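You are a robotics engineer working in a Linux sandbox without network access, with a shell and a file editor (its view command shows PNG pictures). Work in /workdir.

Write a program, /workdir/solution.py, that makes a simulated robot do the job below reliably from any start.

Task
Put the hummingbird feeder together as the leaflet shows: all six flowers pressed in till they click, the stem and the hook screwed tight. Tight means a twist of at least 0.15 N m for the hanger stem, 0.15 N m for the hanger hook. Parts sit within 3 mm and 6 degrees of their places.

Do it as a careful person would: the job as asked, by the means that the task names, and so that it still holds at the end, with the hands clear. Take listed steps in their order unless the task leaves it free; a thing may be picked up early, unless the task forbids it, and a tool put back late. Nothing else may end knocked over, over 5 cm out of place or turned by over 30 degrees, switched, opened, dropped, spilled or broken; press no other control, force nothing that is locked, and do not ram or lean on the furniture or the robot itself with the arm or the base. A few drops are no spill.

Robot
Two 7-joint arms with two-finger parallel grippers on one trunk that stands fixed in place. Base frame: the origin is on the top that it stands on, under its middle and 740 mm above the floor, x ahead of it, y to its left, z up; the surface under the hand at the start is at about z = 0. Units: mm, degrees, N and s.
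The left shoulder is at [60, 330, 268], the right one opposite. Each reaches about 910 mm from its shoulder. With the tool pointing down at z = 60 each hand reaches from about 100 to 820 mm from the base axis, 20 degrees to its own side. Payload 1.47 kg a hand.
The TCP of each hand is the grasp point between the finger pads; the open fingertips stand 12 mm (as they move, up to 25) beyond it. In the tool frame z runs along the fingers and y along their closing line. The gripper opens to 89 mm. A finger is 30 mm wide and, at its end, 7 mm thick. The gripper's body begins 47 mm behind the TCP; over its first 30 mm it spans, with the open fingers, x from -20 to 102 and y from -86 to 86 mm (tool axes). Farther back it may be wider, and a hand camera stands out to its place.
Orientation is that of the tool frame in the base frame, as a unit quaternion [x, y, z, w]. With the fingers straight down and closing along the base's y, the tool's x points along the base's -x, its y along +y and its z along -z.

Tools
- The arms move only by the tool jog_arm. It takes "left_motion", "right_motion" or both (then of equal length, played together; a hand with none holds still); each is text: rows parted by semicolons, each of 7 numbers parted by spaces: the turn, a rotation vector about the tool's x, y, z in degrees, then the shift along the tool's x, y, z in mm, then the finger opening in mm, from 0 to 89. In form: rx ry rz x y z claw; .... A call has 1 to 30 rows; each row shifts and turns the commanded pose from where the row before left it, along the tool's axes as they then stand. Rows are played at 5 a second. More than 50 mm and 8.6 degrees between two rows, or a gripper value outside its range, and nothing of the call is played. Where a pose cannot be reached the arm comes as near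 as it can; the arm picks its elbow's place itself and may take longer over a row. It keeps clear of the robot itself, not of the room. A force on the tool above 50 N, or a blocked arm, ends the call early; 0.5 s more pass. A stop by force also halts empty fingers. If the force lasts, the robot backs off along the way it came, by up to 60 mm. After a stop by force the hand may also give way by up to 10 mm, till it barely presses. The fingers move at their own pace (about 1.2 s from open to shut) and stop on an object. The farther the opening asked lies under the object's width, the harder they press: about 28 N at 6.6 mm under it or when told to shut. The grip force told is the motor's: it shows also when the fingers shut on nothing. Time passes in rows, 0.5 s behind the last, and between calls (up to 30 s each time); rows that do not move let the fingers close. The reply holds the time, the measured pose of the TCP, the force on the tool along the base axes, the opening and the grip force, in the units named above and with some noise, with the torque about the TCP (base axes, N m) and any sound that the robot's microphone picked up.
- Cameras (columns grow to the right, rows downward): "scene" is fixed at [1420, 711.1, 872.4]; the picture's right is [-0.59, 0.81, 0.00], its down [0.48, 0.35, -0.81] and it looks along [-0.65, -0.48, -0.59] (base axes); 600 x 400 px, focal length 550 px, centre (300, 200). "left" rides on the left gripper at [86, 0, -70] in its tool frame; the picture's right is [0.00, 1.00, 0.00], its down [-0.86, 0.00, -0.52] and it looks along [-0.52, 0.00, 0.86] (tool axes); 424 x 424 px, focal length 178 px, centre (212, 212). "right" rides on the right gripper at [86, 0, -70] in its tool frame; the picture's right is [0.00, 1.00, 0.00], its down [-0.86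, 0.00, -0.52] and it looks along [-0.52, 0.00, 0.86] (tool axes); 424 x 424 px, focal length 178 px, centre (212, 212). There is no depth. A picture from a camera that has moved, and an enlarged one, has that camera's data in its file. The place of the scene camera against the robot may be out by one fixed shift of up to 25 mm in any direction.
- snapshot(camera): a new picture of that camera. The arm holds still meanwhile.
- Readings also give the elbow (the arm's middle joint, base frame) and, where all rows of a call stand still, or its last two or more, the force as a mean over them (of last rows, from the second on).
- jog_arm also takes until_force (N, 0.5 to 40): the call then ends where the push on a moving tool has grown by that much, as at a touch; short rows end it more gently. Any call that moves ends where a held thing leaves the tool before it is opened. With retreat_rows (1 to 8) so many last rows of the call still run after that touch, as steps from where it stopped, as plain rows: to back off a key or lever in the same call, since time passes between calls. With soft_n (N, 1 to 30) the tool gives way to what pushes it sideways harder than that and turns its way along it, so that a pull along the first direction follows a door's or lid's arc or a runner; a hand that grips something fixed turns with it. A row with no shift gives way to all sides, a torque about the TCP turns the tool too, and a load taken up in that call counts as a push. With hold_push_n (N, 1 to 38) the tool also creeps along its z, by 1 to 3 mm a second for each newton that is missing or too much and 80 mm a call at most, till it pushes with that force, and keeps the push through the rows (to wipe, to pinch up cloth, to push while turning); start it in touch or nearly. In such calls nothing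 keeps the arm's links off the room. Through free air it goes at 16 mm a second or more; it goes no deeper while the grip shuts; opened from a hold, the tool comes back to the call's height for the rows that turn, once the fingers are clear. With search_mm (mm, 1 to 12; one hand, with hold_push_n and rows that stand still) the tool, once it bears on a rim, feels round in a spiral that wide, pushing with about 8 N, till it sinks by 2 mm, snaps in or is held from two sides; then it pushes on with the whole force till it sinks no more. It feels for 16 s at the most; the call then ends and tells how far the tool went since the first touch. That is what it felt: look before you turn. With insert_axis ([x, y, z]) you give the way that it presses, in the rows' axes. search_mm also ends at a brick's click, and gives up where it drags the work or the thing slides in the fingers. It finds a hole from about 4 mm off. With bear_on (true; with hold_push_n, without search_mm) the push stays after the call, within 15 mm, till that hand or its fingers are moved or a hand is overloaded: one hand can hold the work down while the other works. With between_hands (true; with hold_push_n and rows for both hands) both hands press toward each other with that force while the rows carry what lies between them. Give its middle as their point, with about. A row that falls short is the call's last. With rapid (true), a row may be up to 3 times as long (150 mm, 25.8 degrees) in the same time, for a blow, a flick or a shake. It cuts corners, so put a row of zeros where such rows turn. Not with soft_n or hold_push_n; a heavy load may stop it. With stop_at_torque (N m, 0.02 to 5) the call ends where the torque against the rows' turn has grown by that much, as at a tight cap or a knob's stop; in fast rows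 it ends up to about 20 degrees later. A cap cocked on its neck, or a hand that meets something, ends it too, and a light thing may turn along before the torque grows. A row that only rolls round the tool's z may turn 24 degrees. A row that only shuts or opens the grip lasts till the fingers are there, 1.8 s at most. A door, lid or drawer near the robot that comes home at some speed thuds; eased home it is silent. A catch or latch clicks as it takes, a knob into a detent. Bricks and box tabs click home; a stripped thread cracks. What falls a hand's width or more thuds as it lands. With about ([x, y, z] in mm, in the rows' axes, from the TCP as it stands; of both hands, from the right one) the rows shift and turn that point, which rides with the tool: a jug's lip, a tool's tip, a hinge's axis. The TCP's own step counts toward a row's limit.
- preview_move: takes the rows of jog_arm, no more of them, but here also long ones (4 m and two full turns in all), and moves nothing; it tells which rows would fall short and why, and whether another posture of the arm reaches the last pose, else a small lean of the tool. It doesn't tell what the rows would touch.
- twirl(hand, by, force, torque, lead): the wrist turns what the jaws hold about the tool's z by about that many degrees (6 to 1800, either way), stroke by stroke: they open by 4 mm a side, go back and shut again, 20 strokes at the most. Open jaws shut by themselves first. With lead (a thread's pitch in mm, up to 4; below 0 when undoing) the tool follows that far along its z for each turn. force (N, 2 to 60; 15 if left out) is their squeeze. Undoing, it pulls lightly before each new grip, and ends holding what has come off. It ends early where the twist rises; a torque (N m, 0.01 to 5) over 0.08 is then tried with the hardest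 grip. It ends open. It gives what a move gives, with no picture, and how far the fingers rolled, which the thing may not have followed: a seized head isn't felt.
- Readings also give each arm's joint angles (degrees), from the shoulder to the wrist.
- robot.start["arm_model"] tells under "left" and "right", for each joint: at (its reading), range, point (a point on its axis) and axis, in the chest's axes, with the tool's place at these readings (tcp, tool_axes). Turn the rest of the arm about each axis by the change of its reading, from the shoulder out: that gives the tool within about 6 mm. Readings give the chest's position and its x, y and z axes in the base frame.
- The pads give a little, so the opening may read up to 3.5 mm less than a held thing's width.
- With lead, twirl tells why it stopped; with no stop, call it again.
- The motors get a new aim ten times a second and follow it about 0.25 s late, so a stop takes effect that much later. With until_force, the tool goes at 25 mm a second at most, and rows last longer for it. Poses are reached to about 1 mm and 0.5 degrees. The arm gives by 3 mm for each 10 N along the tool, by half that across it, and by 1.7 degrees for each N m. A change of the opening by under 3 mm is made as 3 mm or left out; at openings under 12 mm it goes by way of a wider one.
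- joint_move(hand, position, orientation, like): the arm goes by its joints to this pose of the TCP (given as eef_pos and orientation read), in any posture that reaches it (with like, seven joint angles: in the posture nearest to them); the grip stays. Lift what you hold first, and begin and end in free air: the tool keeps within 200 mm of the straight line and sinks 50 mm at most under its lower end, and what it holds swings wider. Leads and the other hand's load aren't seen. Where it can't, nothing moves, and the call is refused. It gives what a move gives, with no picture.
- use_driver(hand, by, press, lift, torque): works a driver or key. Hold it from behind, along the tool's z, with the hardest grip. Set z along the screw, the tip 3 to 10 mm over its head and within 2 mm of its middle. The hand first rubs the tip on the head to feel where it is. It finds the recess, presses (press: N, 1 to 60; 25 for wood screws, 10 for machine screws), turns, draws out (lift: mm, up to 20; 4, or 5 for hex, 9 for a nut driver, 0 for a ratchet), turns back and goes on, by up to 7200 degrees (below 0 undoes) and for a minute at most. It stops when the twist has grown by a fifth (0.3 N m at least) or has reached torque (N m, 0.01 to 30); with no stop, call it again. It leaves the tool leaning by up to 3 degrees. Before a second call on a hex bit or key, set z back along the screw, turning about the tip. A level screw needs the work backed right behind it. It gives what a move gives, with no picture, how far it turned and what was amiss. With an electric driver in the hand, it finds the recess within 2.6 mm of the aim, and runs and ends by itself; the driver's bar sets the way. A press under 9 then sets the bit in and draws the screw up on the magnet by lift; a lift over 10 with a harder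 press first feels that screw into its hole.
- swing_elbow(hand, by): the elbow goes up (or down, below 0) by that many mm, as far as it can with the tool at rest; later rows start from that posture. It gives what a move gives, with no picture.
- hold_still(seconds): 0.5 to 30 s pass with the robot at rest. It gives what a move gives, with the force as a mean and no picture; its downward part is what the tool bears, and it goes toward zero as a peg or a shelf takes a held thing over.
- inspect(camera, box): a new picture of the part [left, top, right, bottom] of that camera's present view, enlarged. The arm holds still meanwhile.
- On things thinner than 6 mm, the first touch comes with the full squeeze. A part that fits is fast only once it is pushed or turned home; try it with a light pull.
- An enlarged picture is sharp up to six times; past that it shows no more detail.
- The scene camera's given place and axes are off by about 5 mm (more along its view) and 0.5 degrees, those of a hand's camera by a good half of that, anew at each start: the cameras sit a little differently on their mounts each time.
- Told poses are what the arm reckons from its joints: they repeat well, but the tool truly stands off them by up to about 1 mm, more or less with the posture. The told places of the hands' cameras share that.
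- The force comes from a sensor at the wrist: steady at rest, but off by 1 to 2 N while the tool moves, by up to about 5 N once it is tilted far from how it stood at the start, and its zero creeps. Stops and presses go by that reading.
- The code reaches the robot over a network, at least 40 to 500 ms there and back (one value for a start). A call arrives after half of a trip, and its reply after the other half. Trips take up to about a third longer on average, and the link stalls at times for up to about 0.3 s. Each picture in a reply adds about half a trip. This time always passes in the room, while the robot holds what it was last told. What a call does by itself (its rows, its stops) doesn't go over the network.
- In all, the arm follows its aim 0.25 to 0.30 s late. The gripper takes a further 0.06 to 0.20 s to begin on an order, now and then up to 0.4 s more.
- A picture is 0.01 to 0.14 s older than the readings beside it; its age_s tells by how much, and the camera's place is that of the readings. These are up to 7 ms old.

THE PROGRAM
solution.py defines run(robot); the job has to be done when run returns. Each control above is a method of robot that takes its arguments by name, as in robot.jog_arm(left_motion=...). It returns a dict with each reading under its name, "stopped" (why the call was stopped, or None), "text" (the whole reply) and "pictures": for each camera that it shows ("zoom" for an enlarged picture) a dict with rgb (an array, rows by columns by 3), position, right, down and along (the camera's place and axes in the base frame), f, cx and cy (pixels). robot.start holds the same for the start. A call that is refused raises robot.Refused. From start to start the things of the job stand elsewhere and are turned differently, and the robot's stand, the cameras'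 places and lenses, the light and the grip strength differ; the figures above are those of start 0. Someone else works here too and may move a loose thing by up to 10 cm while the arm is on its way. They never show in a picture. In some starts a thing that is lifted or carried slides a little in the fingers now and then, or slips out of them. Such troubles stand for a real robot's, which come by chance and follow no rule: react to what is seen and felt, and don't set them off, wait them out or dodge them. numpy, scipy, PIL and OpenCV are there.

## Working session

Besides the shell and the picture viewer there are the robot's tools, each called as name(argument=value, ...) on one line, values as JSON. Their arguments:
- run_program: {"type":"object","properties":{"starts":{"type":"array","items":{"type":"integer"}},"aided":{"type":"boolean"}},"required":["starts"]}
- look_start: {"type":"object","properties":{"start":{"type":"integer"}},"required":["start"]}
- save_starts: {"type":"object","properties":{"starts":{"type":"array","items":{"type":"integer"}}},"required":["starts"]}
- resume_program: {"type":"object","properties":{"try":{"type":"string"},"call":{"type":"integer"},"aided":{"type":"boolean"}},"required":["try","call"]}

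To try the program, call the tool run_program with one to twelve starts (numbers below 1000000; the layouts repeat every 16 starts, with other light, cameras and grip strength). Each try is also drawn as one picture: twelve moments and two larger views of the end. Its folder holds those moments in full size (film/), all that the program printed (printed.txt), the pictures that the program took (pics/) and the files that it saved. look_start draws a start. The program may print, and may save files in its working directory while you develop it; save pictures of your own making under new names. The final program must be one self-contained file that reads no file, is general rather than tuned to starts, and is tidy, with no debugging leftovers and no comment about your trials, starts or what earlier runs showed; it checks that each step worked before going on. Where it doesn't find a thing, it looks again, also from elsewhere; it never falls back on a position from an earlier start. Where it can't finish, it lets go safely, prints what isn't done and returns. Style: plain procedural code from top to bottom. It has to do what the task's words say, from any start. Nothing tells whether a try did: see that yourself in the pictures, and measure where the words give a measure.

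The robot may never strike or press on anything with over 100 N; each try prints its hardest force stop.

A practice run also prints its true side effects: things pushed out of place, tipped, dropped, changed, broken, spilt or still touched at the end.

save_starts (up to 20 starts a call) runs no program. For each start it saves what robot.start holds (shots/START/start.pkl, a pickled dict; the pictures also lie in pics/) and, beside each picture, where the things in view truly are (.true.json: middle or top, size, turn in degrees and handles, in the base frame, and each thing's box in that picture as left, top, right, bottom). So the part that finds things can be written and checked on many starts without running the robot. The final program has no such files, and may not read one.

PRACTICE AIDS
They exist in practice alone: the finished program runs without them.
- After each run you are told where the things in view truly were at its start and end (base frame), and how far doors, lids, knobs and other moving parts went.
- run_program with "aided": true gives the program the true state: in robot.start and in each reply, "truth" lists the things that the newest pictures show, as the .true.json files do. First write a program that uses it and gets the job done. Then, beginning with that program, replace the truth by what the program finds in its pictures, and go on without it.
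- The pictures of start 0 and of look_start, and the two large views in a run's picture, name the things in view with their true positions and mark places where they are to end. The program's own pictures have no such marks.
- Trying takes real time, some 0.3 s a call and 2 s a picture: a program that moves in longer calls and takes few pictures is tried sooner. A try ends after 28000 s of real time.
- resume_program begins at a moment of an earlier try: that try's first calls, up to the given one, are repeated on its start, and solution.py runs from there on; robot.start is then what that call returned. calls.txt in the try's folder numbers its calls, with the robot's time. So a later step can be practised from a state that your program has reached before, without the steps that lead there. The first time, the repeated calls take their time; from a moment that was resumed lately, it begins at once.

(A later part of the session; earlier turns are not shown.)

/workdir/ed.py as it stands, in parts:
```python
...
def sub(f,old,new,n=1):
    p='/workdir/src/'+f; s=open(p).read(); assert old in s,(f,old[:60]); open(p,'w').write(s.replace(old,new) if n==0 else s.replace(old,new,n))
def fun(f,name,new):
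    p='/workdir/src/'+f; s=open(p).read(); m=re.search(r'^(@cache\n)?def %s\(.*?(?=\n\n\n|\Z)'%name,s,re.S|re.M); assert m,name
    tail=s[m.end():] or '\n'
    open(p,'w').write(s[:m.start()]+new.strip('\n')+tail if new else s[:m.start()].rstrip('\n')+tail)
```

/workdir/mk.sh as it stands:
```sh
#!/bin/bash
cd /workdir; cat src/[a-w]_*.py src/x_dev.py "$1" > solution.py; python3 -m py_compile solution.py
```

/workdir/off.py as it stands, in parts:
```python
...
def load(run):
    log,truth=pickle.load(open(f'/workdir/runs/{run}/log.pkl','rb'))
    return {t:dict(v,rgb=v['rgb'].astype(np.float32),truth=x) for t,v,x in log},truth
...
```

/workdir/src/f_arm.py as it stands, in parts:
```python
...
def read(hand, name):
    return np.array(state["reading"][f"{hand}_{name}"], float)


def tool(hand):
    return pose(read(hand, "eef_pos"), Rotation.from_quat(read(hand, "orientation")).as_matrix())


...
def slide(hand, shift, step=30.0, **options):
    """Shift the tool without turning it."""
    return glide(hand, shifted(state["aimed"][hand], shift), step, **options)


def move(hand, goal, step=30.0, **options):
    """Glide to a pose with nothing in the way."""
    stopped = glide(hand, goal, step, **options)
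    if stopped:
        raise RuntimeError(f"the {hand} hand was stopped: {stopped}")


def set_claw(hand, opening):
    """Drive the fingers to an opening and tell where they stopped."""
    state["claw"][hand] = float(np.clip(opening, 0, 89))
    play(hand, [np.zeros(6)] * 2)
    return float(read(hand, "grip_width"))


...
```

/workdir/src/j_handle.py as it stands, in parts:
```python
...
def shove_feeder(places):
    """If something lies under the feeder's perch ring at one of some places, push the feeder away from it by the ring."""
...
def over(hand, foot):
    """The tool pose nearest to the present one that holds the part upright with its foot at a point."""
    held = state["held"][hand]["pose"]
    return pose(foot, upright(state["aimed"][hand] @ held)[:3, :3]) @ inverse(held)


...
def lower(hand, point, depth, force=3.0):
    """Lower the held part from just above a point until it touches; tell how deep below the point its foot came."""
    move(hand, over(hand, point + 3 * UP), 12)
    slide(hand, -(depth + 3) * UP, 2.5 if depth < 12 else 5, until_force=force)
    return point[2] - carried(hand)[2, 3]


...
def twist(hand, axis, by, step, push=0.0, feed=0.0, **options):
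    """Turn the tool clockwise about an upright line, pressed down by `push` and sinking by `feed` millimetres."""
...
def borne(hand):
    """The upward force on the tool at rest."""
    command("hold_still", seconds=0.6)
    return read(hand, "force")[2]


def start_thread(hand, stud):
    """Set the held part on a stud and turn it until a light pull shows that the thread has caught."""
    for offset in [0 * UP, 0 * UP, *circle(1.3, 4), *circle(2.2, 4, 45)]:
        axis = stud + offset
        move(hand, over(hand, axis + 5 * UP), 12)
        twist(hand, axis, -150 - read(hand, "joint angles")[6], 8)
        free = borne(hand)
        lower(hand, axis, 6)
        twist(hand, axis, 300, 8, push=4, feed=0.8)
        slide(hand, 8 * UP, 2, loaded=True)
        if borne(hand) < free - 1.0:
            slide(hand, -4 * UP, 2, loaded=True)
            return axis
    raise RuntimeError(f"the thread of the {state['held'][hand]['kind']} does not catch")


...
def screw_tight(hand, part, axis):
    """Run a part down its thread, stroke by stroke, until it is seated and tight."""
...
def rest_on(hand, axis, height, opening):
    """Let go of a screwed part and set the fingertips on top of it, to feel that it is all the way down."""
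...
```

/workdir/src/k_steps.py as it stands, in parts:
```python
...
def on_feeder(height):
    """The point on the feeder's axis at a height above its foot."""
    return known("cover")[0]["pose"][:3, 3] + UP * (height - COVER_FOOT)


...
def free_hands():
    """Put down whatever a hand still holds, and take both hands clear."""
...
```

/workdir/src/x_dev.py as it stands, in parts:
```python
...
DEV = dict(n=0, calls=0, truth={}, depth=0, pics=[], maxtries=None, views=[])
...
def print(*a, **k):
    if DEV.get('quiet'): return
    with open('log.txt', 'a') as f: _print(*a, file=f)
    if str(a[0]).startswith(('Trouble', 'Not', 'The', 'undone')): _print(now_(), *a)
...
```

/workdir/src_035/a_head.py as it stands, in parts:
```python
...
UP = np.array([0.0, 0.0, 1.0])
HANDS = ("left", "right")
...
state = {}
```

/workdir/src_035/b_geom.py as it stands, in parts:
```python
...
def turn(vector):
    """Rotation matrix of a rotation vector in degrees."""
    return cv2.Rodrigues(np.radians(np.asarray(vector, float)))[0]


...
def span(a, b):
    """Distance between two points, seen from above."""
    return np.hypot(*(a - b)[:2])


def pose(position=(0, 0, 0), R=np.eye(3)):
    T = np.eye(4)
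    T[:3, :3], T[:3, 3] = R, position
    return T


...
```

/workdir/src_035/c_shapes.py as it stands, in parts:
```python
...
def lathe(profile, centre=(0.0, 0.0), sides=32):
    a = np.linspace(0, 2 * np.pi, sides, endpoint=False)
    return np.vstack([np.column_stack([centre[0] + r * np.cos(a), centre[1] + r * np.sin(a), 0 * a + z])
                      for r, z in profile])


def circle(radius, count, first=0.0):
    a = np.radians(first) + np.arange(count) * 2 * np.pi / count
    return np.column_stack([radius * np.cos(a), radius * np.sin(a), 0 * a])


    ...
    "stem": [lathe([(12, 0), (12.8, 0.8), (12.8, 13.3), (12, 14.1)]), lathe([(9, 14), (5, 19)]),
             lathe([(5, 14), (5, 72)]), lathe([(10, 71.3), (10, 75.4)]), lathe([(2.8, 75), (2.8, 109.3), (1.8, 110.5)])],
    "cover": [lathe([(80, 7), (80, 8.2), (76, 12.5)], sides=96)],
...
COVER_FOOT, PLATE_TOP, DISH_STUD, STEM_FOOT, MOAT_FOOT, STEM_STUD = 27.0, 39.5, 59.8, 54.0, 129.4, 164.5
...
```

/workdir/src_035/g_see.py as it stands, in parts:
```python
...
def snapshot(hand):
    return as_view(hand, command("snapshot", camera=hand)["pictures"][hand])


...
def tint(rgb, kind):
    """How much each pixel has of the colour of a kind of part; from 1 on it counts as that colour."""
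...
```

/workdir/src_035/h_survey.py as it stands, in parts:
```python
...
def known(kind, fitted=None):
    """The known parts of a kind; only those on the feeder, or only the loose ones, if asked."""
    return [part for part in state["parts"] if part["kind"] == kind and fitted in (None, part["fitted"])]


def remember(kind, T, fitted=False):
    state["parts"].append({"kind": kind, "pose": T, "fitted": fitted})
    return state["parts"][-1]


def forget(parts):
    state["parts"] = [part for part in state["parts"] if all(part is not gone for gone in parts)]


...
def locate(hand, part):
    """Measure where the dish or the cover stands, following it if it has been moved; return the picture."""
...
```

```bash
cd /workdir
cat > /tmp/p.py <<'E'
exec(open('/workdir/ed.py').read())
sub('c_shapes.py','''             lathe([(5, 14), (5, 72)]), lathe([(10, 71.3), (10, 75.4)]), lathe([(2.8, 75), (2.8, 109.3), (1.8, 110.5)])],''',
'''             lathe([(5, z) for z in np.linspace(14, 72, 8)]), lathe([(10, 71.3), (10, 75.4)]),
             lathe([(2.8, z) for z in np.linspace(75, 109.3, 5)] + [(1.8, 110.5)])],''')
fun('j_handle.py','start_thread','''
def feeder_rises(hand):
    """Whether the feeder goes up with the hand: it then stays the same in the hand's picture."""
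    reds = []
    for way in (UP, -UP):
        reds.append(tint(snapshot(hand)["rgb"], "cover") > 1)
        slide(hand, 25 * way, 5, loaded=True)
    return (reds[0] ^ reds[1]).sum() < 0.1 * reds[0].sum()


def start_thread(hand, stud):
    """Set the held part on a stud and turn it until a light pull shows that the thread has caught."""
    for offset in [0 * UP, 0 * UP, *circle(1.3, 4), *circle(2.2, 4, 45)]:
        axis = stud + offset
        move(hand, over(hand, axis + 5 * UP), 12)
        twist(hand, axis, -150 - read(hand, "joint angles")[6], 8)
        free = borne(hand)
        lower(hand, axis, 6)
        twist(hand, axis, 300, 8, push=4, feed=0.8)
        slide(hand, 8 * UP, 2, loaded=True)
        if borne(hand) < free - 1.0 or feeder_rises(hand):
            slide(hand, -4 * UP, 2, loaded=True)
            return axis
    raise RuntimeError(f"the thread of the {state['held'][hand]['kind']} does not catch")
''')
E
python3 /tmp/p.py; sed -n 545,553p runs/037_start125/calls.txt | cut -c1-160; ls runs/037_start125/*.pkl; cat off.py | head -30
```

```text
545 884.9 s jog_arm
546 886.6 s jog_arm
547 893.4 s jog_arm
548 895.9 s jog_arm
549 898.5 s jog_arm
550 899.7 s hold_still
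551 900.8 s jog_arm
552 907.5 s jog_arm
553 909.6 s jog_arm
runs/037_start125/state_free1.pkl
runs/037_start125/state_free2.pkl
runs/037_start125/state_free3.pkl
runs/037_start125/state_free4.pkl
runs/037_start125/state_free5.pkl
runs/037_start125/state_free6.pkl
runs/037_start125/state_free7.pkl
runs/037_start125/state_free8.pkl
runs/037_start125/state_free_hands.pkl
runs/037_start125/state_screw_stem_on.pkl
runs/037_start125/views.pkl
import glob,pickle,time,sys,json
for f in sorted(glob.glob('/workdir/src/[a-x]_*.py')): exec(compile(open(f).read(),f,'exec'))
def load(run):
    log,truth=pickle.load(open(f'/workdir/runs/{run}/log.pkl','rb'))
    return {t:dict(v,rgb=v['rgb'].astype(np.float32),truth=x) for t,v,x in log},truth
def tile(ims,cols,name='v/a.png',size=None):
    ims=[np.clip(i,0,255).astype(np.uint8) for i in ims]
    ims=[np.dstack([i]*3) if i.ndim==2 else i for i in ims]
    if size: ims=[cv2.resize(i,(size,size*i.shape[0]//i.shape[1]),interpolation=cv2.INTER_AREA) for i in ims]
    h=max(i.shape[0] for i in ims); w=max(i.shape[1] for i in ims); rows=-(-len(ims)//cols)
    out=np.zeros((rows*h,cols*w,3),np.uint8)
    for k,i in enumerate(ims): out[k//cols*h:k//cols*h+i.shape[0],k%cols*w:k%cols*w+i.shape[1]]=i
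    Image.fromarray(out).save('/workdir/'+name)
RUNS=sorted(p.split('/')[-2] for p in glob.glob('/workdir/runs/01[89]_*/log.pkl'))
def prep(r):
    L,T=load(r); state.update(white={h:np.ones(3) for h in HANDS},score={},fixtures={},mount={h:np.zeros(6) for h in HANDS})
    balance(L['A']); balance(L['C'])
    for v in L.values(): v['rgb']=(v['rgb']/state['white'][v['hand']]).astype(np.float32)
    try:
        state['mount']['left']=pickle.load(open('/workdir/v/mounts.pkl','rb'))[0][r].copy()
        for v in L.values(): mounted(v)
    except Exception: pass
    return L,T
def draw(v,kind,T):
    im=v['rgb'].copy()
    for q in np.round(outline(v,SHAPES[kind],T)[1]).astype(int): im[q[1]-1:q[1]+1,q[0]-1:q[0]+1]=(0,0,255)
    for q in np.round(v.get('marks',[])).astype(int): im[q[1]-2:q[1]+2,q[0]-2:q[0]+2]=(0,255,255)
    return im
_print0=_print; print=_print; DEV['quiet']=True
def recs(run):
```

```bash
cd /workdir; cat > e.py <<'E'
def shares(hand):
    reds = []
    for way in (UP, -UP):
        reds.append(tint(snapshot(hand)["rgb"], "cover") > 1)
        slide(hand, 25 * way, 5, loaded=True)
    return (reds[0] ^ reds[1]).sum() / reds[0].sum(), reds[0].sum()
def run(robot):
    calls, st, pictures = pickle.load(open('/workdir/runs/037_start125/state_free5.pkl', 'rb'))
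    state.update(st, robot=robot, reading=robot.start); robot.start = dict(robot.start, pictures=pictures); DEV['calls'] = 550
    state['aimed'] = {h: tool(h) for h in HANDS}; state['aimed']['right'][2, 3] += 2; state['claw'] = dict(left=31.2, right=9.0)
    forget(known('stem'))
    print('The share hanging', shares('right'))
    slide('right', -4 * UP, 2, loaded=True)
    axis = np.array([603.1, -153.4, 59.8])
    part = remember('stem', pose(on_feeder(STEM_FOOT)), True)
    screw_tight('right', part, axis)
    rest_on("right", axis, MOAT_FOOT, 15)
    twist("right", axis, 110, 8, push=12.5)
    slide("right", 75 * UP, 15)
    print('The share free at hook height', shares('right'), tool('right')[:3, 3])
    slide("right", -70 * UP, 15) if False else None
    set_claw('right', 89)
    locate('right', known('cover')[0])
    for way in (200, 60):
        c = on_feeder(0); place = c + 95 * turn(UP * way)[:, 0] + 10 * UP
        print('The shove', c, place)
        shove_feeder([place])
        print('The shove done', on_feeder(0), span(on_feeder(0), place))
        free_hands()
E
./mk.sh e.py
```

```text
(no output)
```

resume_program(try="037_start125", call=550, aided=true)

```text
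start 125: the program ran to its end; ended at 1061 s after 81 calls; force stops 0; side effects: none; picture: runs/039_start125/film.png
truly, at the start (base frame, mm): feeder dish middle [594.0, -154.0, 30.0], turned 51.0 degrees; feeder cover middle [609.0, -408.0, 24.0], turned 163.0 degrees; ant moat middle [725.0, 85.0, 25.0], turned -96.0 degrees; feeder flower middle [431.0, 129.0, 22.0], turned 32.0 degrees; feeder flower middle [439.0, 47.0, 22.0], turned 15.0 degrees; feeder flower middle [707.0, 261.0, 19.0], turned 112.0 degrees; feeder flower middle [638.0, 215.0, 22.0], turned -152.0 degrees; feeder flower middle [561.0, 48.0, 22.0], turned 24.0 degrees; feeder flower middle [654.0, 312.0, 9.0], turned 145.0 degrees; hanger stem middle [497.0, 78.0, 65.0], turned 89.0 degrees; hanger hook middle [531.0, 143.0, 18.0], turned 11.0 degrees; feeder leaflet middle [263.0, -181.0, 133.0], turned 91.0 degrees; white cutting board middle [582.0, -436.0, 5.0], turned 95.0 degrees
truly, at the end (base frame, mm): feeder dish middle [684.0, -215.0, 30.0], turned 50.0 degrees; feeder cover middle [684.0, -215.0, 41.0], turned 179.0 degrees; ant moat middle [569.0, 85.0, 32.0], turned -101.0 degrees; feeder flower middle [656.0, -262.0, 43.0], turned 18.0 degrees; feeder flower middle [738.0, -216.0, 43.0], turned 16.0 degrees; feeder flower middle [630.0, -214.0, 43.0], turned 18.0 degrees; feeder flower middle [712.0, -169.0, 43.0], turned 162.0 degrees; feeder flower middle [710.0, -262.0, 43.0], turned 123.0 degrees; feeder flower middle [658.0, -168.0, 43.0], turned 72.0 degrees; hanger stem middle [684.0, -215.0, 109.0], turned 80.0 degrees; hanger hook middle [531.0, 144.0, 18.0], turned 11.0 degrees; white cutting board middle [582.0, -436.0, 5.0],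 turned 95.0 degrees; feeder leaflet middle [263.0, -181.0, 133.0], turned 91.0 degrees
[c554 t904] The share hanging (np.float64(0.01509089632905173), np.int64(14247))
[c597 t998] The share free at hook height (np.float64(0.7041432019308126), np.int64(9944)) [ 602.9 -153.7  216.2]
[c601 t1002] The shove [ 607.5 -145.     0. ] [ 518.2 -177.5   10. ]
[c615 t1029] The shove done [ 678.6 -147.7    0.1] 163.1749992290571
[c616 t1033] The shove [ 678.6 -147.7    0.1] [726.1 -65.4  10.1]
[c630 t1058] The shove done [ 684.6 -215.8    0. ] 156.03146402460652
```

```bash
cd /workdir; echo "DEV['maxtries']=10" > e.py; ./mk.sh e.py; rm -rf src_040; cp -r src src_040
```

```text
(no output)
```

run_program(starts=[128,129,130,131,132,133,134,135,138,139,140,142], aided=true)

```text
start 128: the program ran to its end; ended at 1035 s after 600 calls; force stops 0; side effects: none; picture: runs/040_start128/film.png
truly, at the start (base frame, mm): feeder dish middle [552.0, -6.0, 30.0], turned 171.0 degrees; feeder cover middle [634.0, -293.0, 24.0], turned 106.0 degrees; ant moat middle [480.0, 296.0, 25.0], turned 151.0 degrees; feeder flower middle [600.0, 166.0, 22.0], turned 27.0 degrees; feeder flower middle [569.0, 440.0, 22.0], turned 137.0 degrees; feeder flower middle [364.0, 298.0, 22.0], turned 148.0 degrees; feeder flower middle [365.0, 194.0, 19.0], turned 84.0 degrees; feeder flower middle [446.0, 147.0, 9.0], turned -106.0 degrees; feeder flower middle [664.0, 431.0, 22.0], turned 134.0 degrees; hanger stem middle [450.0, 220.0, 65.0], turned 90.0 degrees; hanger hook middle [690.0, 279.0, 12.0], turned -108.0 degrees; feeder leaflet middle [202.0, 8.0, 133.0], turned 81.0 degrees; white peg board middle [520.0, 305.0, 12.0], turned 90.0 degrees; white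 cutting board middle [537.0, -344.0, 5.0], turned 95.0 degrees
truly, at the end (base frame, mm): feeder dish middle [565.0, 5.0, 30.0], turned 122.0 degrees; feeder cover middle [565.0, 5.0, 41.0], turned 88.0 degrees; ant moat middle [565.0, 5.0, 144.0], turned 99.0 degrees; feeder flower middle [564.0, -49.0, 43.0], turned -30.0 degrees; feeder flower middle [520.0, 33.0, 43.0], turned -105.0 degrees; feeder flower middle [518.0, -21.0, 43.0], turned 66.0 degrees; feeder flower middle [567.0, 58.0, 43.0], turned 153.0 degrees; feeder flower middle [611.0, -24.0, 43.0], turned -148.0 degrees; feeder flower middle [613.0, 30.0, 43.0], turned 42.0 degrees; hanger stem middle [565.0, 5.0, 109.0], turned 154.0 degrees; hanger hook middle [565.0, 5.0, 186.0], turned 154.0 degrees; white cutting board middle [537.0, -344.0, 5.0], turned 95.0 degrees; white peg board middle [520.0, 305.0, 12.0], turned 90.0 degrees
[c196 t315] Trouble: the left hand did not get hold of the flower.
[c249 t403] Trouble: a flower that lay on its face had to be turned over first.
[c316 t518] Trouble: the flower had to be taken out into the open first.
[c600 t1035] The feeder is put together.

start 129: the program ran to its end; ended at 1004 s after 533 calls; force stops 0; side effects: none; picture: runs/040_start129/film.png
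truly, at the start (base frame, mm): feeder dish middle [597.0, -92.0, 30.0], turned -74.0 degrees; feeder cover middle [582.0, -503.0, 24.0], turned -114.0 degrees; ant moat middle [575.0, 51.0, 22.0], turned -79.0 degrees; feeder flower middle [485.0, 77.0, 22.0], turned 67.0 degrees; feeder flower middle [709.0, 161.0, 22.0], turned -134.0 degrees; feeder flower middle [567.0, 275.0, 22.0], turned 147.0 degrees; feeder flower middle [631.0, 312.0, 19.0], turned -179.0 degrees; feeder flower middle [427.0, 226.0, 22.0], turned 122.0 degrees; feeder flower middle [721.0, 275.0, 19.0], turned 67.0 degrees; hanger stem middle [495.0, 122.0, 65.0], turned 85.0 degrees; hanger hook middle [724.0, 52.0, 13.0], turned 21.0 degrees; feeder leaflet middle [256.0, -52.0, 133.0], turned 86.0 degrees; white peg board middle [571.0, 201.0, 12.0], turned 85.0 degrees; white cutting board middle [577.0, -459.0, 5.0], turned 90.0 degrees
truly, at the end (base frame, mm): feeder cover middle [609.0, -80.0, 41.0], turned -81.0 degrees; ant moat middle [608.0, -81.0, 144.0], turned -36.0 degrees; feeder flower middle [617.0, -133.0, 43.0], turned -49.0 degrees; feeder flower middle [659.0, -99.0, 43.0], turned -178.0 degrees; feeder flower middle [651.0, -46.0, 43.0], turned 92.0 degrees; feeder flower middle [600.0, -27.0, 43.0], turned 23.0 degrees; feeder flower middle [567.0, -114.0, 43.0], turned 71.0 degrees; feeder flower middle [558.0, -61.0, 43.0], turned -53.0 degrees; hanger stem middle [609.0, -81.0, 109.0], turned 165.0 degrees; hanger hook middle [608.0, -81.0, 186.0], turned 159.0 degrees; white cutting board middle [577.0, -459.0, 5.0], turned 90.0 degrees
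[c433 t797] Trouble: the left hand was stopped: stopped in row 4 (left hand): the arm was blocked (hand on something outside); the commanded pose is now the measured one.
[c533 t1004] The feeder is put together.

start 130: the program ran to its end; ended at 1271 s after 628 calls; force stops 0; side effects: none; picture: runs/040_start130/film.png
truly, at the start (base frame, mm): feeder dish middle [578.0, -41.0, 30.0], turned -88.0 degrees; feeder cover middle [593.0, -281.0, 24.0], turned 91.0 degrees; ant moat middle [391.0, 405.0, 25.0], turned 26.0 degrees; feeder flower middle [597.0, 200.0, 19.0], turned -96.0 degrees; feeder flower middle [378.0, 232.0, 22.0], turned -54.0 degrees; feeder flower middle [682.0, 378.0, 22.0], turned 163.0 degrees; feeder flower middle [524.0, 197.0, 22.0], turned -164.0 degrees; feeder flower middle [521.0, 283.0, 22.0], turned 103.0 degrees; feeder flower middle [445.0, 298.0, 22.0], turned 102.0 degrees; hanger stem middle [451.0, 214.0, 65.0], turned 89.0 degrees; hanger hook middle [681.0, 441.0, 13.0], turned -109.0 degrees; white peg board middle [522.0, 298.0, 12.0], turned 89.0 degrees; feeder leaflet middle [199.0, 8.0, 133.0], turned 80.0 degrees
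truly, at the end (base frame, mm): feeder cover middle [588.0, -29.0, 41.0], turned 99.0 degrees; ant moat middle [587.0, -29.0, 144.0], turned -27.0 degrees; feeder flower middle [537.0, -10.0, 43.0], turned 132.0 degrees; feeder flower middle [638.0, -49.0, 43.0], turned -91.0 degrees; feeder flower middle [630.0, 5.0, 43.0], turned 26.0 degrees; feeder flower middle [579.0, 24.0, 43.0], turned -159.0 degrees; feeder flower middle [596.0, -83.0, 43.0], turned 56.0 degrees; feeder flower middle [546.0, -63.0, 43.0], turned 43.0 degrees; hanger stem middle [587.0, -29.0, 109.0], turned 177.0 degrees; hanger hook middle [587.0, -29.0, 186.0], turned 158.0 degrees; white cutting board middle [525.0, -334.0, 5.0], turned 87.0 degrees; white peg board middle [522.0, 298.0, 12.0], turned 89.0 degrees
[c111 t216] Trouble: the flower is no longer where it was.
[c215 t404] Trouble: the flower has slipped out of the left hand.
[c314 t607] Trouble: a flower that lay on its face had to be turned over first.
[c519 t1029] Trouble: the hook had to be taken out into the open first.
[c628 t1271] The feeder is put together.

start 131: the program ran to its end; ended at 961 s after 534 calls; force stops 0; side effects: none; picture: runs/040_start131/film.png
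truly, at the start (base frame, mm): feeder dish middle [640.0, -144.0, 30.0], turned -128.0 degrees; feeder cover middle [620.0, -444.0, 24.0], turned 68.0 degrees; ant moat middle [722.0, 264.0, 25.0], turned 147.0 degrees; feeder flower middle [685.0, 361.0, 9.0], turned 53.0 degrees; feeder flower middle [701.0, 91.0, 22.0], turned 177.0 degrees; feeder flower middle [581.0, 293.0, 19.0], turned 80.0 degrees; feeder flower middle [565.0, 36.0, 9.0], turned 86.0 degrees; feeder flower middle [391.0, 227.0, 9.0], turned 46.0 degrees; feeder flower middle [430.0, 95.0, 22.0], turned -28.0 degrees; hanger stem middle [500.0, 120.0, 65.0], turned 90.0 degrees; hanger hook middle [644.0, 165.0, 18.0], turned 171.0 degrees; feeder leaflet middle [246.0, -152.0, 133.0], turned 90.0 degrees; white peg board middle [570.0, 205.0, 12.0], turned 90.0 degrees; white cutting board middle [566.0, -434.0, 5.0], turned 87.0 degrees
truly, at the end (base frame, mm): feeder dish middle [654.0, -135.0, 30.0], turned -168.0 degrees; feeder cover middle [654.0, -136.0, 41.0], turned 49.0 degrees; ant moat middle [654.0, -136.0, 144.0], turned 73.0 degrees; feeder flower middle [637.0, -85.0, 43.0], turned -52.0 degrees; feeder flower middle [618.0, -176.0, 43.0], turned 121.0 degrees; feeder flower middle [601.0, -125.0, 43.0], turned 178.0 degrees; feeder flower middle [671.0, -187.0, 43.0], turned 90.0 degrees; feeder flower middle [690.0, -95.0, 43.0], turned -108.0 degrees; feeder flower middle [707.0, -147.0, 43.0], turned -67.0 degrees; hanger stem middle [654.0, -135.0, 109.0], turned 149.0 degrees; hanger hook middle [654.0, -135.0, 186.0], turned 124.0 degrees; white cutting board middle [566.0, -434.0, 5.0], turned 87.0 degrees; feeder leaflet middle [246.0, -152.0, 133.0], turned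 90.0 degrees
[c425 t739] Trouble: the hook had to be taken out into the open first.
[c534 t961] The feeder is put together.

start 132: the program ran to its end; ended at 837 s after 518 calls; force stops 0; side effects: none; picture: runs/040_start132/film.png
truly, at the start (base frame, mm): feeder dish middle [623.0, -178.0, 30.0], turned 109.0 degrees; feeder cover middle [548.0, -421.0, 24.0], turned -81.0 degrees; ant moat middle [568.0, 168.0, 25.0], turned -2.0 degrees; feeder flower middle [445.0, 169.0, 22.0], turned -53.0 degrees; feeder flower middle [575.0, 69.0, 22.0], turned 83.0 degrees; feeder flower middle [622.0, 268.0, 27.0], turned -65.0 degrees; feeder flower middle [566.0, 278.0, 22.0], turned -175.0 degrees; feeder flower middle [485.0, 276.0, 22.0], turned 148.0 degrees; feeder flower middle [455.0, 221.0, 22.0], turned 3.0 degrees; hanger stem middle [512.0, 112.0, 65.0], turned 90.0 degrees; hanger hook middle [639.0, 78.0, 18.0], turned -76.0 degrees; feeder leaflet middle [257.0, -168.0, 133.0], turned 79.0 degrees; white peg board middle [581.0, 197.0, 12.0], turned 90.0 degrees
truly, at the end (base frame, mm): feeder cover middle [636.0, -174.0, 41.0], turned -121.0 degrees; ant moat middle [637.0, -174.0, 144.0], turned -51.0 degrees; feeder flower middle [662.0, -221.0, 43.0], turned -116.0 degrees; feeder flower middle [608.0, -220.0, 43.0], turned -93.0 degrees; feeder flower middle [690.0, -175.0, 43.0], turned -85.0 degrees; feeder flower middle [610.0, -126.0, 43.0], turned 84.0 degrees; feeder flower middle [664.0, -127.0, 43.0], turned 56.0 degrees; feeder flower middle [582.0, -173.0, 43.0], turned -90.0 degrees; hanger stem middle [636.0, -174.0, 109.0], turned 125.0 degrees; hanger hook middle [636.0, -174.0, 186.0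], turned 122.0 degrees; white cutting board middle [576.0, -458.0, 5.0], turned 89.0 degrees; feeder leaflet middle [257.0, -168.0, 133.0], turned 79.0 degrees
[c518 t837] The feeder is put together.

start 133: the program ran to its end; ended at 963 s after 502 calls; force stops 0; side effects: none; picture: runs/040_start133/film.png
truly, at the start (base frame, mm): feeder dish middle [489.0, -118.0, 30.0], turned -78.0 degrees; feeder cover middle [431.0, -423.0, 24.0], turned -120.0 degrees; ant moat middle [407.0, 265.0, 25.0], turned 10.0 degrees; feeder flower middle [647.0, 208.0, 9.0], turned -165.0 degrees; feeder flower middle [598.0, 336.0, 22.0], turned -24.0 degrees; feeder flower middle [347.0, 339.0, 22.0], turned 25.0 degrees; feeder flower middle [312.0, 129.0, 22.0], turned -69.0 degrees; feeder flower middle [477.0, 208.0, 22.0], turned 74.0 degrees; feeder flower middle [480.0, 79.0, 22.0], turned -122.0 degrees; hanger stem middle [398.0, 120.0, 65.0], turned 88.0 degrees; hanger hook middle [344.0, 234.0, 18.0], turned 66.0 degrees; feeder leaflet middle [173.0, -25.0, 133.0], turned 88.0 degrees; white peg board middle [471.0, 203.0, 12.0], turned 88.0 degrees; white cutting board middle [477.0, -396.0, 5.0], turned 85.0 degrees
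truly, at the end (base frame, mm): feeder dish middle [497.0, -110.0, 30.0], turned -116.0 degrees; feeder cover middle [496.0, -111.0, 41.0], turned -112.0 degrees; ant moat middle [497.0, -111.0, 144.0], turned -19.0 degrees; feeder flower middle [550.0, -103.0, 43.0], turned 24.0 degrees; feeder flower middle [463.0, -69.0, 43.0], turned -105.0 degrees; feeder flower middle [516.0, -61.0, 43.0], turned -64.0 degrees; feeder flower middle [530.0, -153.0, 43.0], turned -106.0 degrees; feeder flower middle [443.0, -119.0, 43.0], turned 9.0 degrees; feeder flower middle [476.0, -161.0, 43.0], turned 123.0 degrees; hanger stem middle [497.0, -110.0, 109.0], turned 81.0 degrees; hanger hook middle [496.0, -110.0, 186.0], turned 143.0 degrees; white cutting board middle [477.0, -396.0, 5.0], turned 85.0 degrees
[c502 t963] The feeder is put together.

start 134: the program ran to its end; ended at 1046 s after 537 calls; force stops 0; side effects: none; picture: runs/040_start134/film.png
truly, at the start (base frame, mm): feeder dish middle [530.0, -104.0, 30.0], turned -105.0 degrees; feeder cover middle [680.0, -356.0, 24.0], turned -4.0 degrees; ant moat middle [520.0, 173.0, 25.0], turned -159.0 degrees; feeder flower middle [637.0, 238.0, 19.0], turned -75.0 degrees; feeder flower middle [562.0, 308.0, 9.0], turned -98.0 degrees; feeder flower middle [698.0, 325.0, 9.0], turned 108.0 degrees; feeder flower middle [717.0, 226.0, 22.0], turned 139.0 degrees; feeder flower middle [413.0, 93.0, 22.0], turned -79.0 degrees; feeder flower middle [614.0, 35.0, 19.0], turned -159.0 degrees; hanger stem middle [500.0, 70.0, 65.0], turned 90.0 degrees; hanger hook middle [423.0, 233.0, 17.0], turned -179.0 degrees; feeder leaflet middle [241.0, -78.0, 133.0], turned 91.0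 degrees; white peg board middle [570.0, 155.0, 12.0], turned 90.0 degrees
truly, at the end (base frame, mm): feeder dish middle [539.0, -99.0, 30.0], turned -122.0 degrees; feeder cover middle [539.0, -99.0, 41.0], turned 13.0 degrees; ant moat middle [539.0, -99.0, 144.0], turned 160.0 degrees; feeder flower middle [503.0, -60.0, 43.0], turned 171.0 degrees; feeder flower middle [487.0, -112.0, 43.0], turned 159.0 degrees; feeder flower middle [555.0, -48.0, 43.0], turned -42.0 degrees; feeder flower middle [592.0, -87.0, 43.0], turned 71.0 degrees; feeder flower middle [524.0, -151.0, 43.0], turned -98.0 degrees; feeder flower middle [576.0, -139.0, 43.0], turned -116.0 degrees; hanger stem middle [539.0, -99.0, 109.0], turned -178.0 degrees; hanger hook middle [539.0, -99.0, 186.0], turned 153.0 degrees; white cutting board middle [574.0, -375.0, 5.0], turned 91.0 degrees
[c256 t468] Trouble: the flower had to be taken out into the open first.
[c537 t1046] The feeder is put together.

start 135: the program ran to its end; ended at 1053 s after 515 calls; force stops 0; side effects: none; picture: runs/040_start135/film.png
truly, at the start (base frame, mm): feeder dish middle [599.0, -149.0, 30.0], turned 108.0 degrees; feeder cover middle [507.0, -401.0, 24.0], turned -93.0 degrees; ant moat middle [540.0, 137.0, 25.0], turned 150.0 degrees; feeder flower middle [749.0, 300.0, 9.0], turned -8.0 degrees; feeder flower middle [421.0, 198.0, 22.0], turned -22.0 degrees; feeder flower middle [712.0, 94.0, 19.0], turned -85.0 degrees; feeder flower middle [650.0, 35.0, 22.0], turned -110.0 degrees; feeder flower middle [508.0, 240.0, 22.0], turned 130.0 degrees; feeder flower middle [634.0, 121.0, 22.0], turned 161.0 degrees; hanger stem middle [500.0, 60.0, 65.0],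 turned 92.0 degrees; hanger hook middle [432.0, 281.0, 13.0], turned -7.0 degrees; feeder leaflet middle [256.0, -227.0, 133.0], turned 90.0 degrees; white peg board middle [567.0, 147.0, 12.0], turned 92.0 degrees
truly, at the end (base frame, mm): feeder dish middle [616.0, -144.0, 30.0], turned 60.0 degrees; feeder cover middle [616.0, -143.0, 41.0], turned -124.0 degrees; ant moat middle [616.0, -144.0, 144.0], turned 77.0 degrees; feeder flower middle [592.0, -95.0, 43.0], turned -73.0 degrees; feeder flower middle [562.0, -140.0, 43.0], turned -100.0 degrees; feeder flower middle [586.0, -188.0, 43.0], turned -176.0 degrees; feeder flower middle [640.0, -192.0, 43.0], turned 141.0 degrees; feeder flower middle [645.0, -98.0, 43.0], turned 45.0 degrees; feeder flower middle [670.0, -147.0, 43.0], turned 70.0 degrees; hanger stem middle [616.0, -144.0, 109.0], turned 145.0 degrees; hanger hook middle [615.0, -144.0, 186.0], turned 117.0 degrees; feeder leaflet middle [256.0, -227.0, 133.0], turned 90.0 degrees; white cutting board middle [572.0, -469.0, 5.0], turned 93.0 degrees
[c515 t1053] The feeder is put together.

start 138: the program ran to its end; ended at 1156 s after 636 calls; force stops 0; side effects: none; picture: runs/040_start138/film.png
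truly, at the start (base frame, mm): feeder dish middle [498.0, -48.0, 30.0], turned 5.0 degrees; feeder cover middle [691.0, -315.0, 24.0], turned 163.0 degrees; ant moat middle [646.0, 72.0, 25.0], turned -15.0 degrees; feeder flower middle [721.0, 132.0, 22.0], turned -117.0 degrees; feeder flower middle [381.0, 214.0, 9.0], turned -149.0 degrees; feeder flower middle [717.0, 206.0, 22.0], turned -16.0 degrees; feeder flower middle [449.0, 298.0, 22.0], turned -48.0 degrees; feeder flower middle [763.0, 310.0, 9.0], turned 104.0 degrees; feeder flower middle [578.0, 353.0, 14.0], turned -129.0 degrees; hanger stem middle [500.0, 120.0, 65.0], turned 90.0 degrees; hanger hook middle [567.0, 194.0, 18.0], turned 19.0 degrees; feeder leaflet middle [274.0, -125.0, 133.0], turned 89.0 degrees; white peg board middle [570.0, 205.0, 12.0], turned 90.0 degrees; white cutting board middle [589.0, -328.0, 5.0], turned 92.0 degrees
truly, at the end (base frame, mm): feeder dish middle [510.0, -44.0, 30.0], turned -66.0 degrees; feeder cover middle [510.0, -43.0, 41.0], turned 124.0 degrees; ant moat middle [509.0, -44.0, 144.0], turned -51.0 degrees; feeder flower middle [486.0, -92.0, 43.0], turned 135.0 degrees; feeder flower middle [540.0, -88.0, 43.0], turned 159.0 degrees; feeder flower middle [456.0, -47.0, 43.0], turned -131.0 degrees; feeder flower middle [563.0, -39.0, 43.0], turned -138.0 degrees; feeder flower middle [479.0, 1.0, 43.0], turned 92.0 degrees; feeder flower middle [533.0, 5.0, 43.0], turned -113.0 degrees; hanger stem middle [510.0, -44.0, 109.0], turned 141.0 degrees; hanger hook middle [509.0, -43.0, 186.0], turned 109.0 degrees; white cutting board middle [589.0, -328.0, 5.0], turned 92.0 degrees
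[c226 t384] Trouble: the flower has slipped out of the left hand.
[c257 t447] Trouble: the flower had to be taken out into the open first.
[c323 t564] Trouble: the flower had to be taken out into the open first.
[c636 t1156] The feeder is put together.

start 139: the program ran to its end; ended at 896 s after 550 calls; force stops 0; side effects: none; picture: runs/040_start139/film.png
truly, at the start (base frame, mm): feeder dish middle [520.0, -37.0, 30.0], turned -144.0 degrees; feeder cover middle [492.0, -410.0, 24.0], turned -121.0 degrees; ant moat middle [501.0, 434.0, 25.0], turned -77.0 degrees; feeder flower middle [631.0, 192.0, 22.0], turned -66.0 degrees; feeder flower middle [659.0, 284.0, 22.0], turned -90.0 degrees; feeder flower middle [384.0, 345.0, 22.0], turned -168.0 degrees; feeder flower middle [532.0, 355.0, 22.0], turned 149.0 degrees; feeder flower middle [711.0, 171.0, 9.0], turned 108.0 degrees; feeder flower middle [617.0, 458.0, 9.0], turned 59.0 degrees; hanger stem middle [452.0, 221.0, 65.0], turned 91.0 degrees; hanger hook middle [413.0, 437.0, 13.0], turned -21.0 degrees; feeder leaflet middle [228.0, -27.0, 133.0], turned 92.0 degrees; white peg board middle [521.0, 307.0, 12.0], turned 91.0 degrees; white cutting board middle [528.0, -336.0, 5.0], turned 88.0 degrees
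truly, at the end (base frame, mm): feeder dish middle [528.0, -29.0, 30.0], turned -157.0 degrees; feeder cover middle [528.0, -29.0, 41.0], turned -88.0 degrees; ant moat middle [528.0, -29.0, 144.0], turned -141.0 degrees; feeder flower middle [576.0, -54.0, 43.0], turned -20.0 degrees; feeder flower middle [574.0, 0.0, 43.0], turned -139.0 degrees; feeder flower middle [526.0, 25.0, 43.0], turned 149.0 degrees; feeder flower middle [483.0, -58.0, 43.0], turned 87.0 degrees; feeder flower middle [531.0, -83.0, 43.0], turned 1.0 degrees; feeder flower middle [480.0, -4.0, 43.0], turned 133.0 degrees; hanger stem middle [528.0, -29.0, 109.0], turned -161.0 degrees; hanger hook middle [528.0, -29.0, 186.0], turned 168.0 degrees; white cutting board middle [528.0, -336.0, 5.0], turned 88.0 degrees; white peg board middle [521.0, 307.0, 12.0], turned 91.0 degrees
[c437 t686] Trouble: the hook had to be taken out into the open first.
[c550 t896] The feeder is put together.

start 140: the program ran to its end; ended at 799 s after 448 calls; force stops 0; side effects: none; picture: runs/040_start140/film.png
truly, at the start (base frame, mm): feeder dish middle [510.0, -106.0, 30.0], turned -12.0 degrees; feeder cover middle [552.0, -496.0, 24.0], turned -145.0 degrees; ant moat middle [391.0, 152.0, 23.0], turned 59.0 degrees; feeder flower middle [724.0, 68.0, 22.0], turned 143.0 degrees; feeder flower middle [542.0, 278.0, 22.0], turned -85.0 degrees; feeder flower middle [684.0, 290.0, 22.0], turned 107.0 degrees; feeder flower middle [558.0, 193.0, 22.0], turned 82.0 degrees; feeder flower middle [725.0, 157.0, 22.0], turned 15.0 degrees; feeder flower middle [430.0, 248.0, 22.0], turned 24.0 degrees; hanger stem middle [493.0, 73.0, 65.0], turned 89.0 degrees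; hanger hook middle [489.0, 124.0, 18.0], turned -33.0 degrees; feeder leaflet middle [269.0, -175.0, 133.0], turned 87.0 degrees; white peg board middle [565.0, 157.0, 12.0], turned 89.0 degrees
truly, at the end (base frame, mm): feeder dish middle [508.0, -106.0, 30.0], turned -12.0 degrees; feeder cover middle [507.0, -106.0, 41.0], turned -86.0 degrees; ant moat middle [391.0, 152.0, 23.0], turned 59.0 degrees; feeder flower middle [556.0, -129.0, 44.0], turned 118.0 degrees; feeder flower middle [462.0, -136.0, 44.0], turned -121.0 degrees; feeder flower middle [503.0, -52.0, 44.0], turned 63.0 degrees; feeder flower middle [512.0, -159.0, 44.0], turned 46.0 degrees; feeder flower middle [704.0, 185.0, 22.0], turned 108.0 degrees; feeder flower middle [552.0, -75.0, 44.0], turned -8.0 degrees; hanger stem middle [493.0, 73.0, 65.0], turned 89.0 degrees; hanger hook middle [489.0, 124.0, 18.0], turned -33.0 degrees; white cutting board middle [575.0, -445.0, 5.0], turned 90.0 degrees; feeder leaflet middle [269.0, -175.0, 133.0], turned 87.0 degrees
[c169 t290] Trouble: the left hand did not get hold of the flower.
[c262 t438] Trouble: the flower is no longer where it was.
[c291 t491] Trouble: the flower is no longer where it was.
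[c308 t524] Trouble: the flower is no longer where it was.
[c337 t581] Trouble: the flower is no longer where it was.
[c354 t614] Trouble: the flower is no longer where it was.
[c383 t670] Trouble: the flower is no longer where it was.
[c400 t704] Trouble: the flower is no longer where it was.
[c429 t760] Trouble: the flower is no longer where it was.
[c446 t793] Trouble: the flower is no longer where it was.
[c448 t799] Not done: set the flowers in their holes, press the flowers in, screw the stem tight, put the moat on, screw the hook tight.

start 142: the program ran to its end; ended at 736 s after 424 calls; force stops 0; side effects: none; picture: runs/040_start142/film.png
truly, at the start (base frame, mm): feeder dish middle [604.0, -134.0, 30.0], turned -19.0 degrees; feeder cover middle [591.0, -427.0, 24.0], turned -139.0 degrees; ant moat middle [413.0, 294.0, 25.0], turned -109.0 degrees; feeder flower middle [731.0, 239.0, 22.0], turned 14.0 degrees; feeder flower middle [580.0, 63.0, 19.0], turned -89.0 degrees; feeder flower middle [648.0, 190.0, 19.0], turned 26.0 degrees; feeder flower middle [449.0, -13.0, 9.0], turned 169.0 degrees; feeder flower middle [758.0, 176.0, 9.0], turned 61.0 degrees; feeder flower middle [676.0, 275.0, 22.0], turned 166.0 degrees; hanger stem middle [500.0, 70.0, 65.0], turned 90.0 degrees; hanger hook middle [509.0, 289.0, 15.0], turned 158.0 degrees; feeder leaflet middle [251.0, -211.0, 133.0], turned 100.0 degrees; white peg board middle [570.0, 155.0, 12.0], turned 90.0 degrees
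truly, at the end (base frame, mm): feeder dish middle [606.0, -134.0, 30.0], turned -20.0 degrees; feeder cover middle [606.0, -134.0, 41.0], turned -119.0 degrees; ant moat middle [413.0, 294.0, 25.0], turned -109.0 degrees; feeder flower middle [710.0, 150.0, 22.0], turned -71.0 degrees; feeder flower middle [661.0, -133.0, 44.0], turned 34.0 degrees; feeder flower middle [633.0, -87.0, 44.0], turned 70.0 degrees; feeder flower middle [634.0, -181.0, 44.0], turned -116.0 degrees; feeder flower middle [758.0, 176.0, 9.0], turned 61.0 degrees; feeder flower middle [580.0, -181.0, 44.0], turned -153.0 degrees; hanger stem middle [500.0, 70.0, 65.0], turned 90.0 degrees; hanger hook middle [509.0, 289.0, 15.0], turned 158.0 degrees; feeder leaflet middle [251.0, -211.0, 133.0], turned 100.0 degrees; white cutting board middle [591.0, -397.0, 5.0], turned 92.0 degrees
[c167 t272] Trouble: the flower is no longer where it was.
[c238 t386] Trouble: the flower is no longer where it was.
[c267 t439] Trouble: the flower is no longer where it was.
[c284 t472] Trouble: the flower is no longer where it was.
[c313 t527] Trouble: the flower is no longer where it was.
[c330 t557] Trouble: the flower is no longer where it was.
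[c359 t610] Trouble: the flower is no longer where it was.
[c376 t644] Trouble: the flower is no longer where it was.
[c405 t697] Trouble: the flower is no longer where it was.
[c422 t730] Trouble: the flower is no longer where it was.
[c424 t736] Not done: set the flowers in their holes, press the flowers in, screw the stem tight, put the moat on, screw the hook tight.
```

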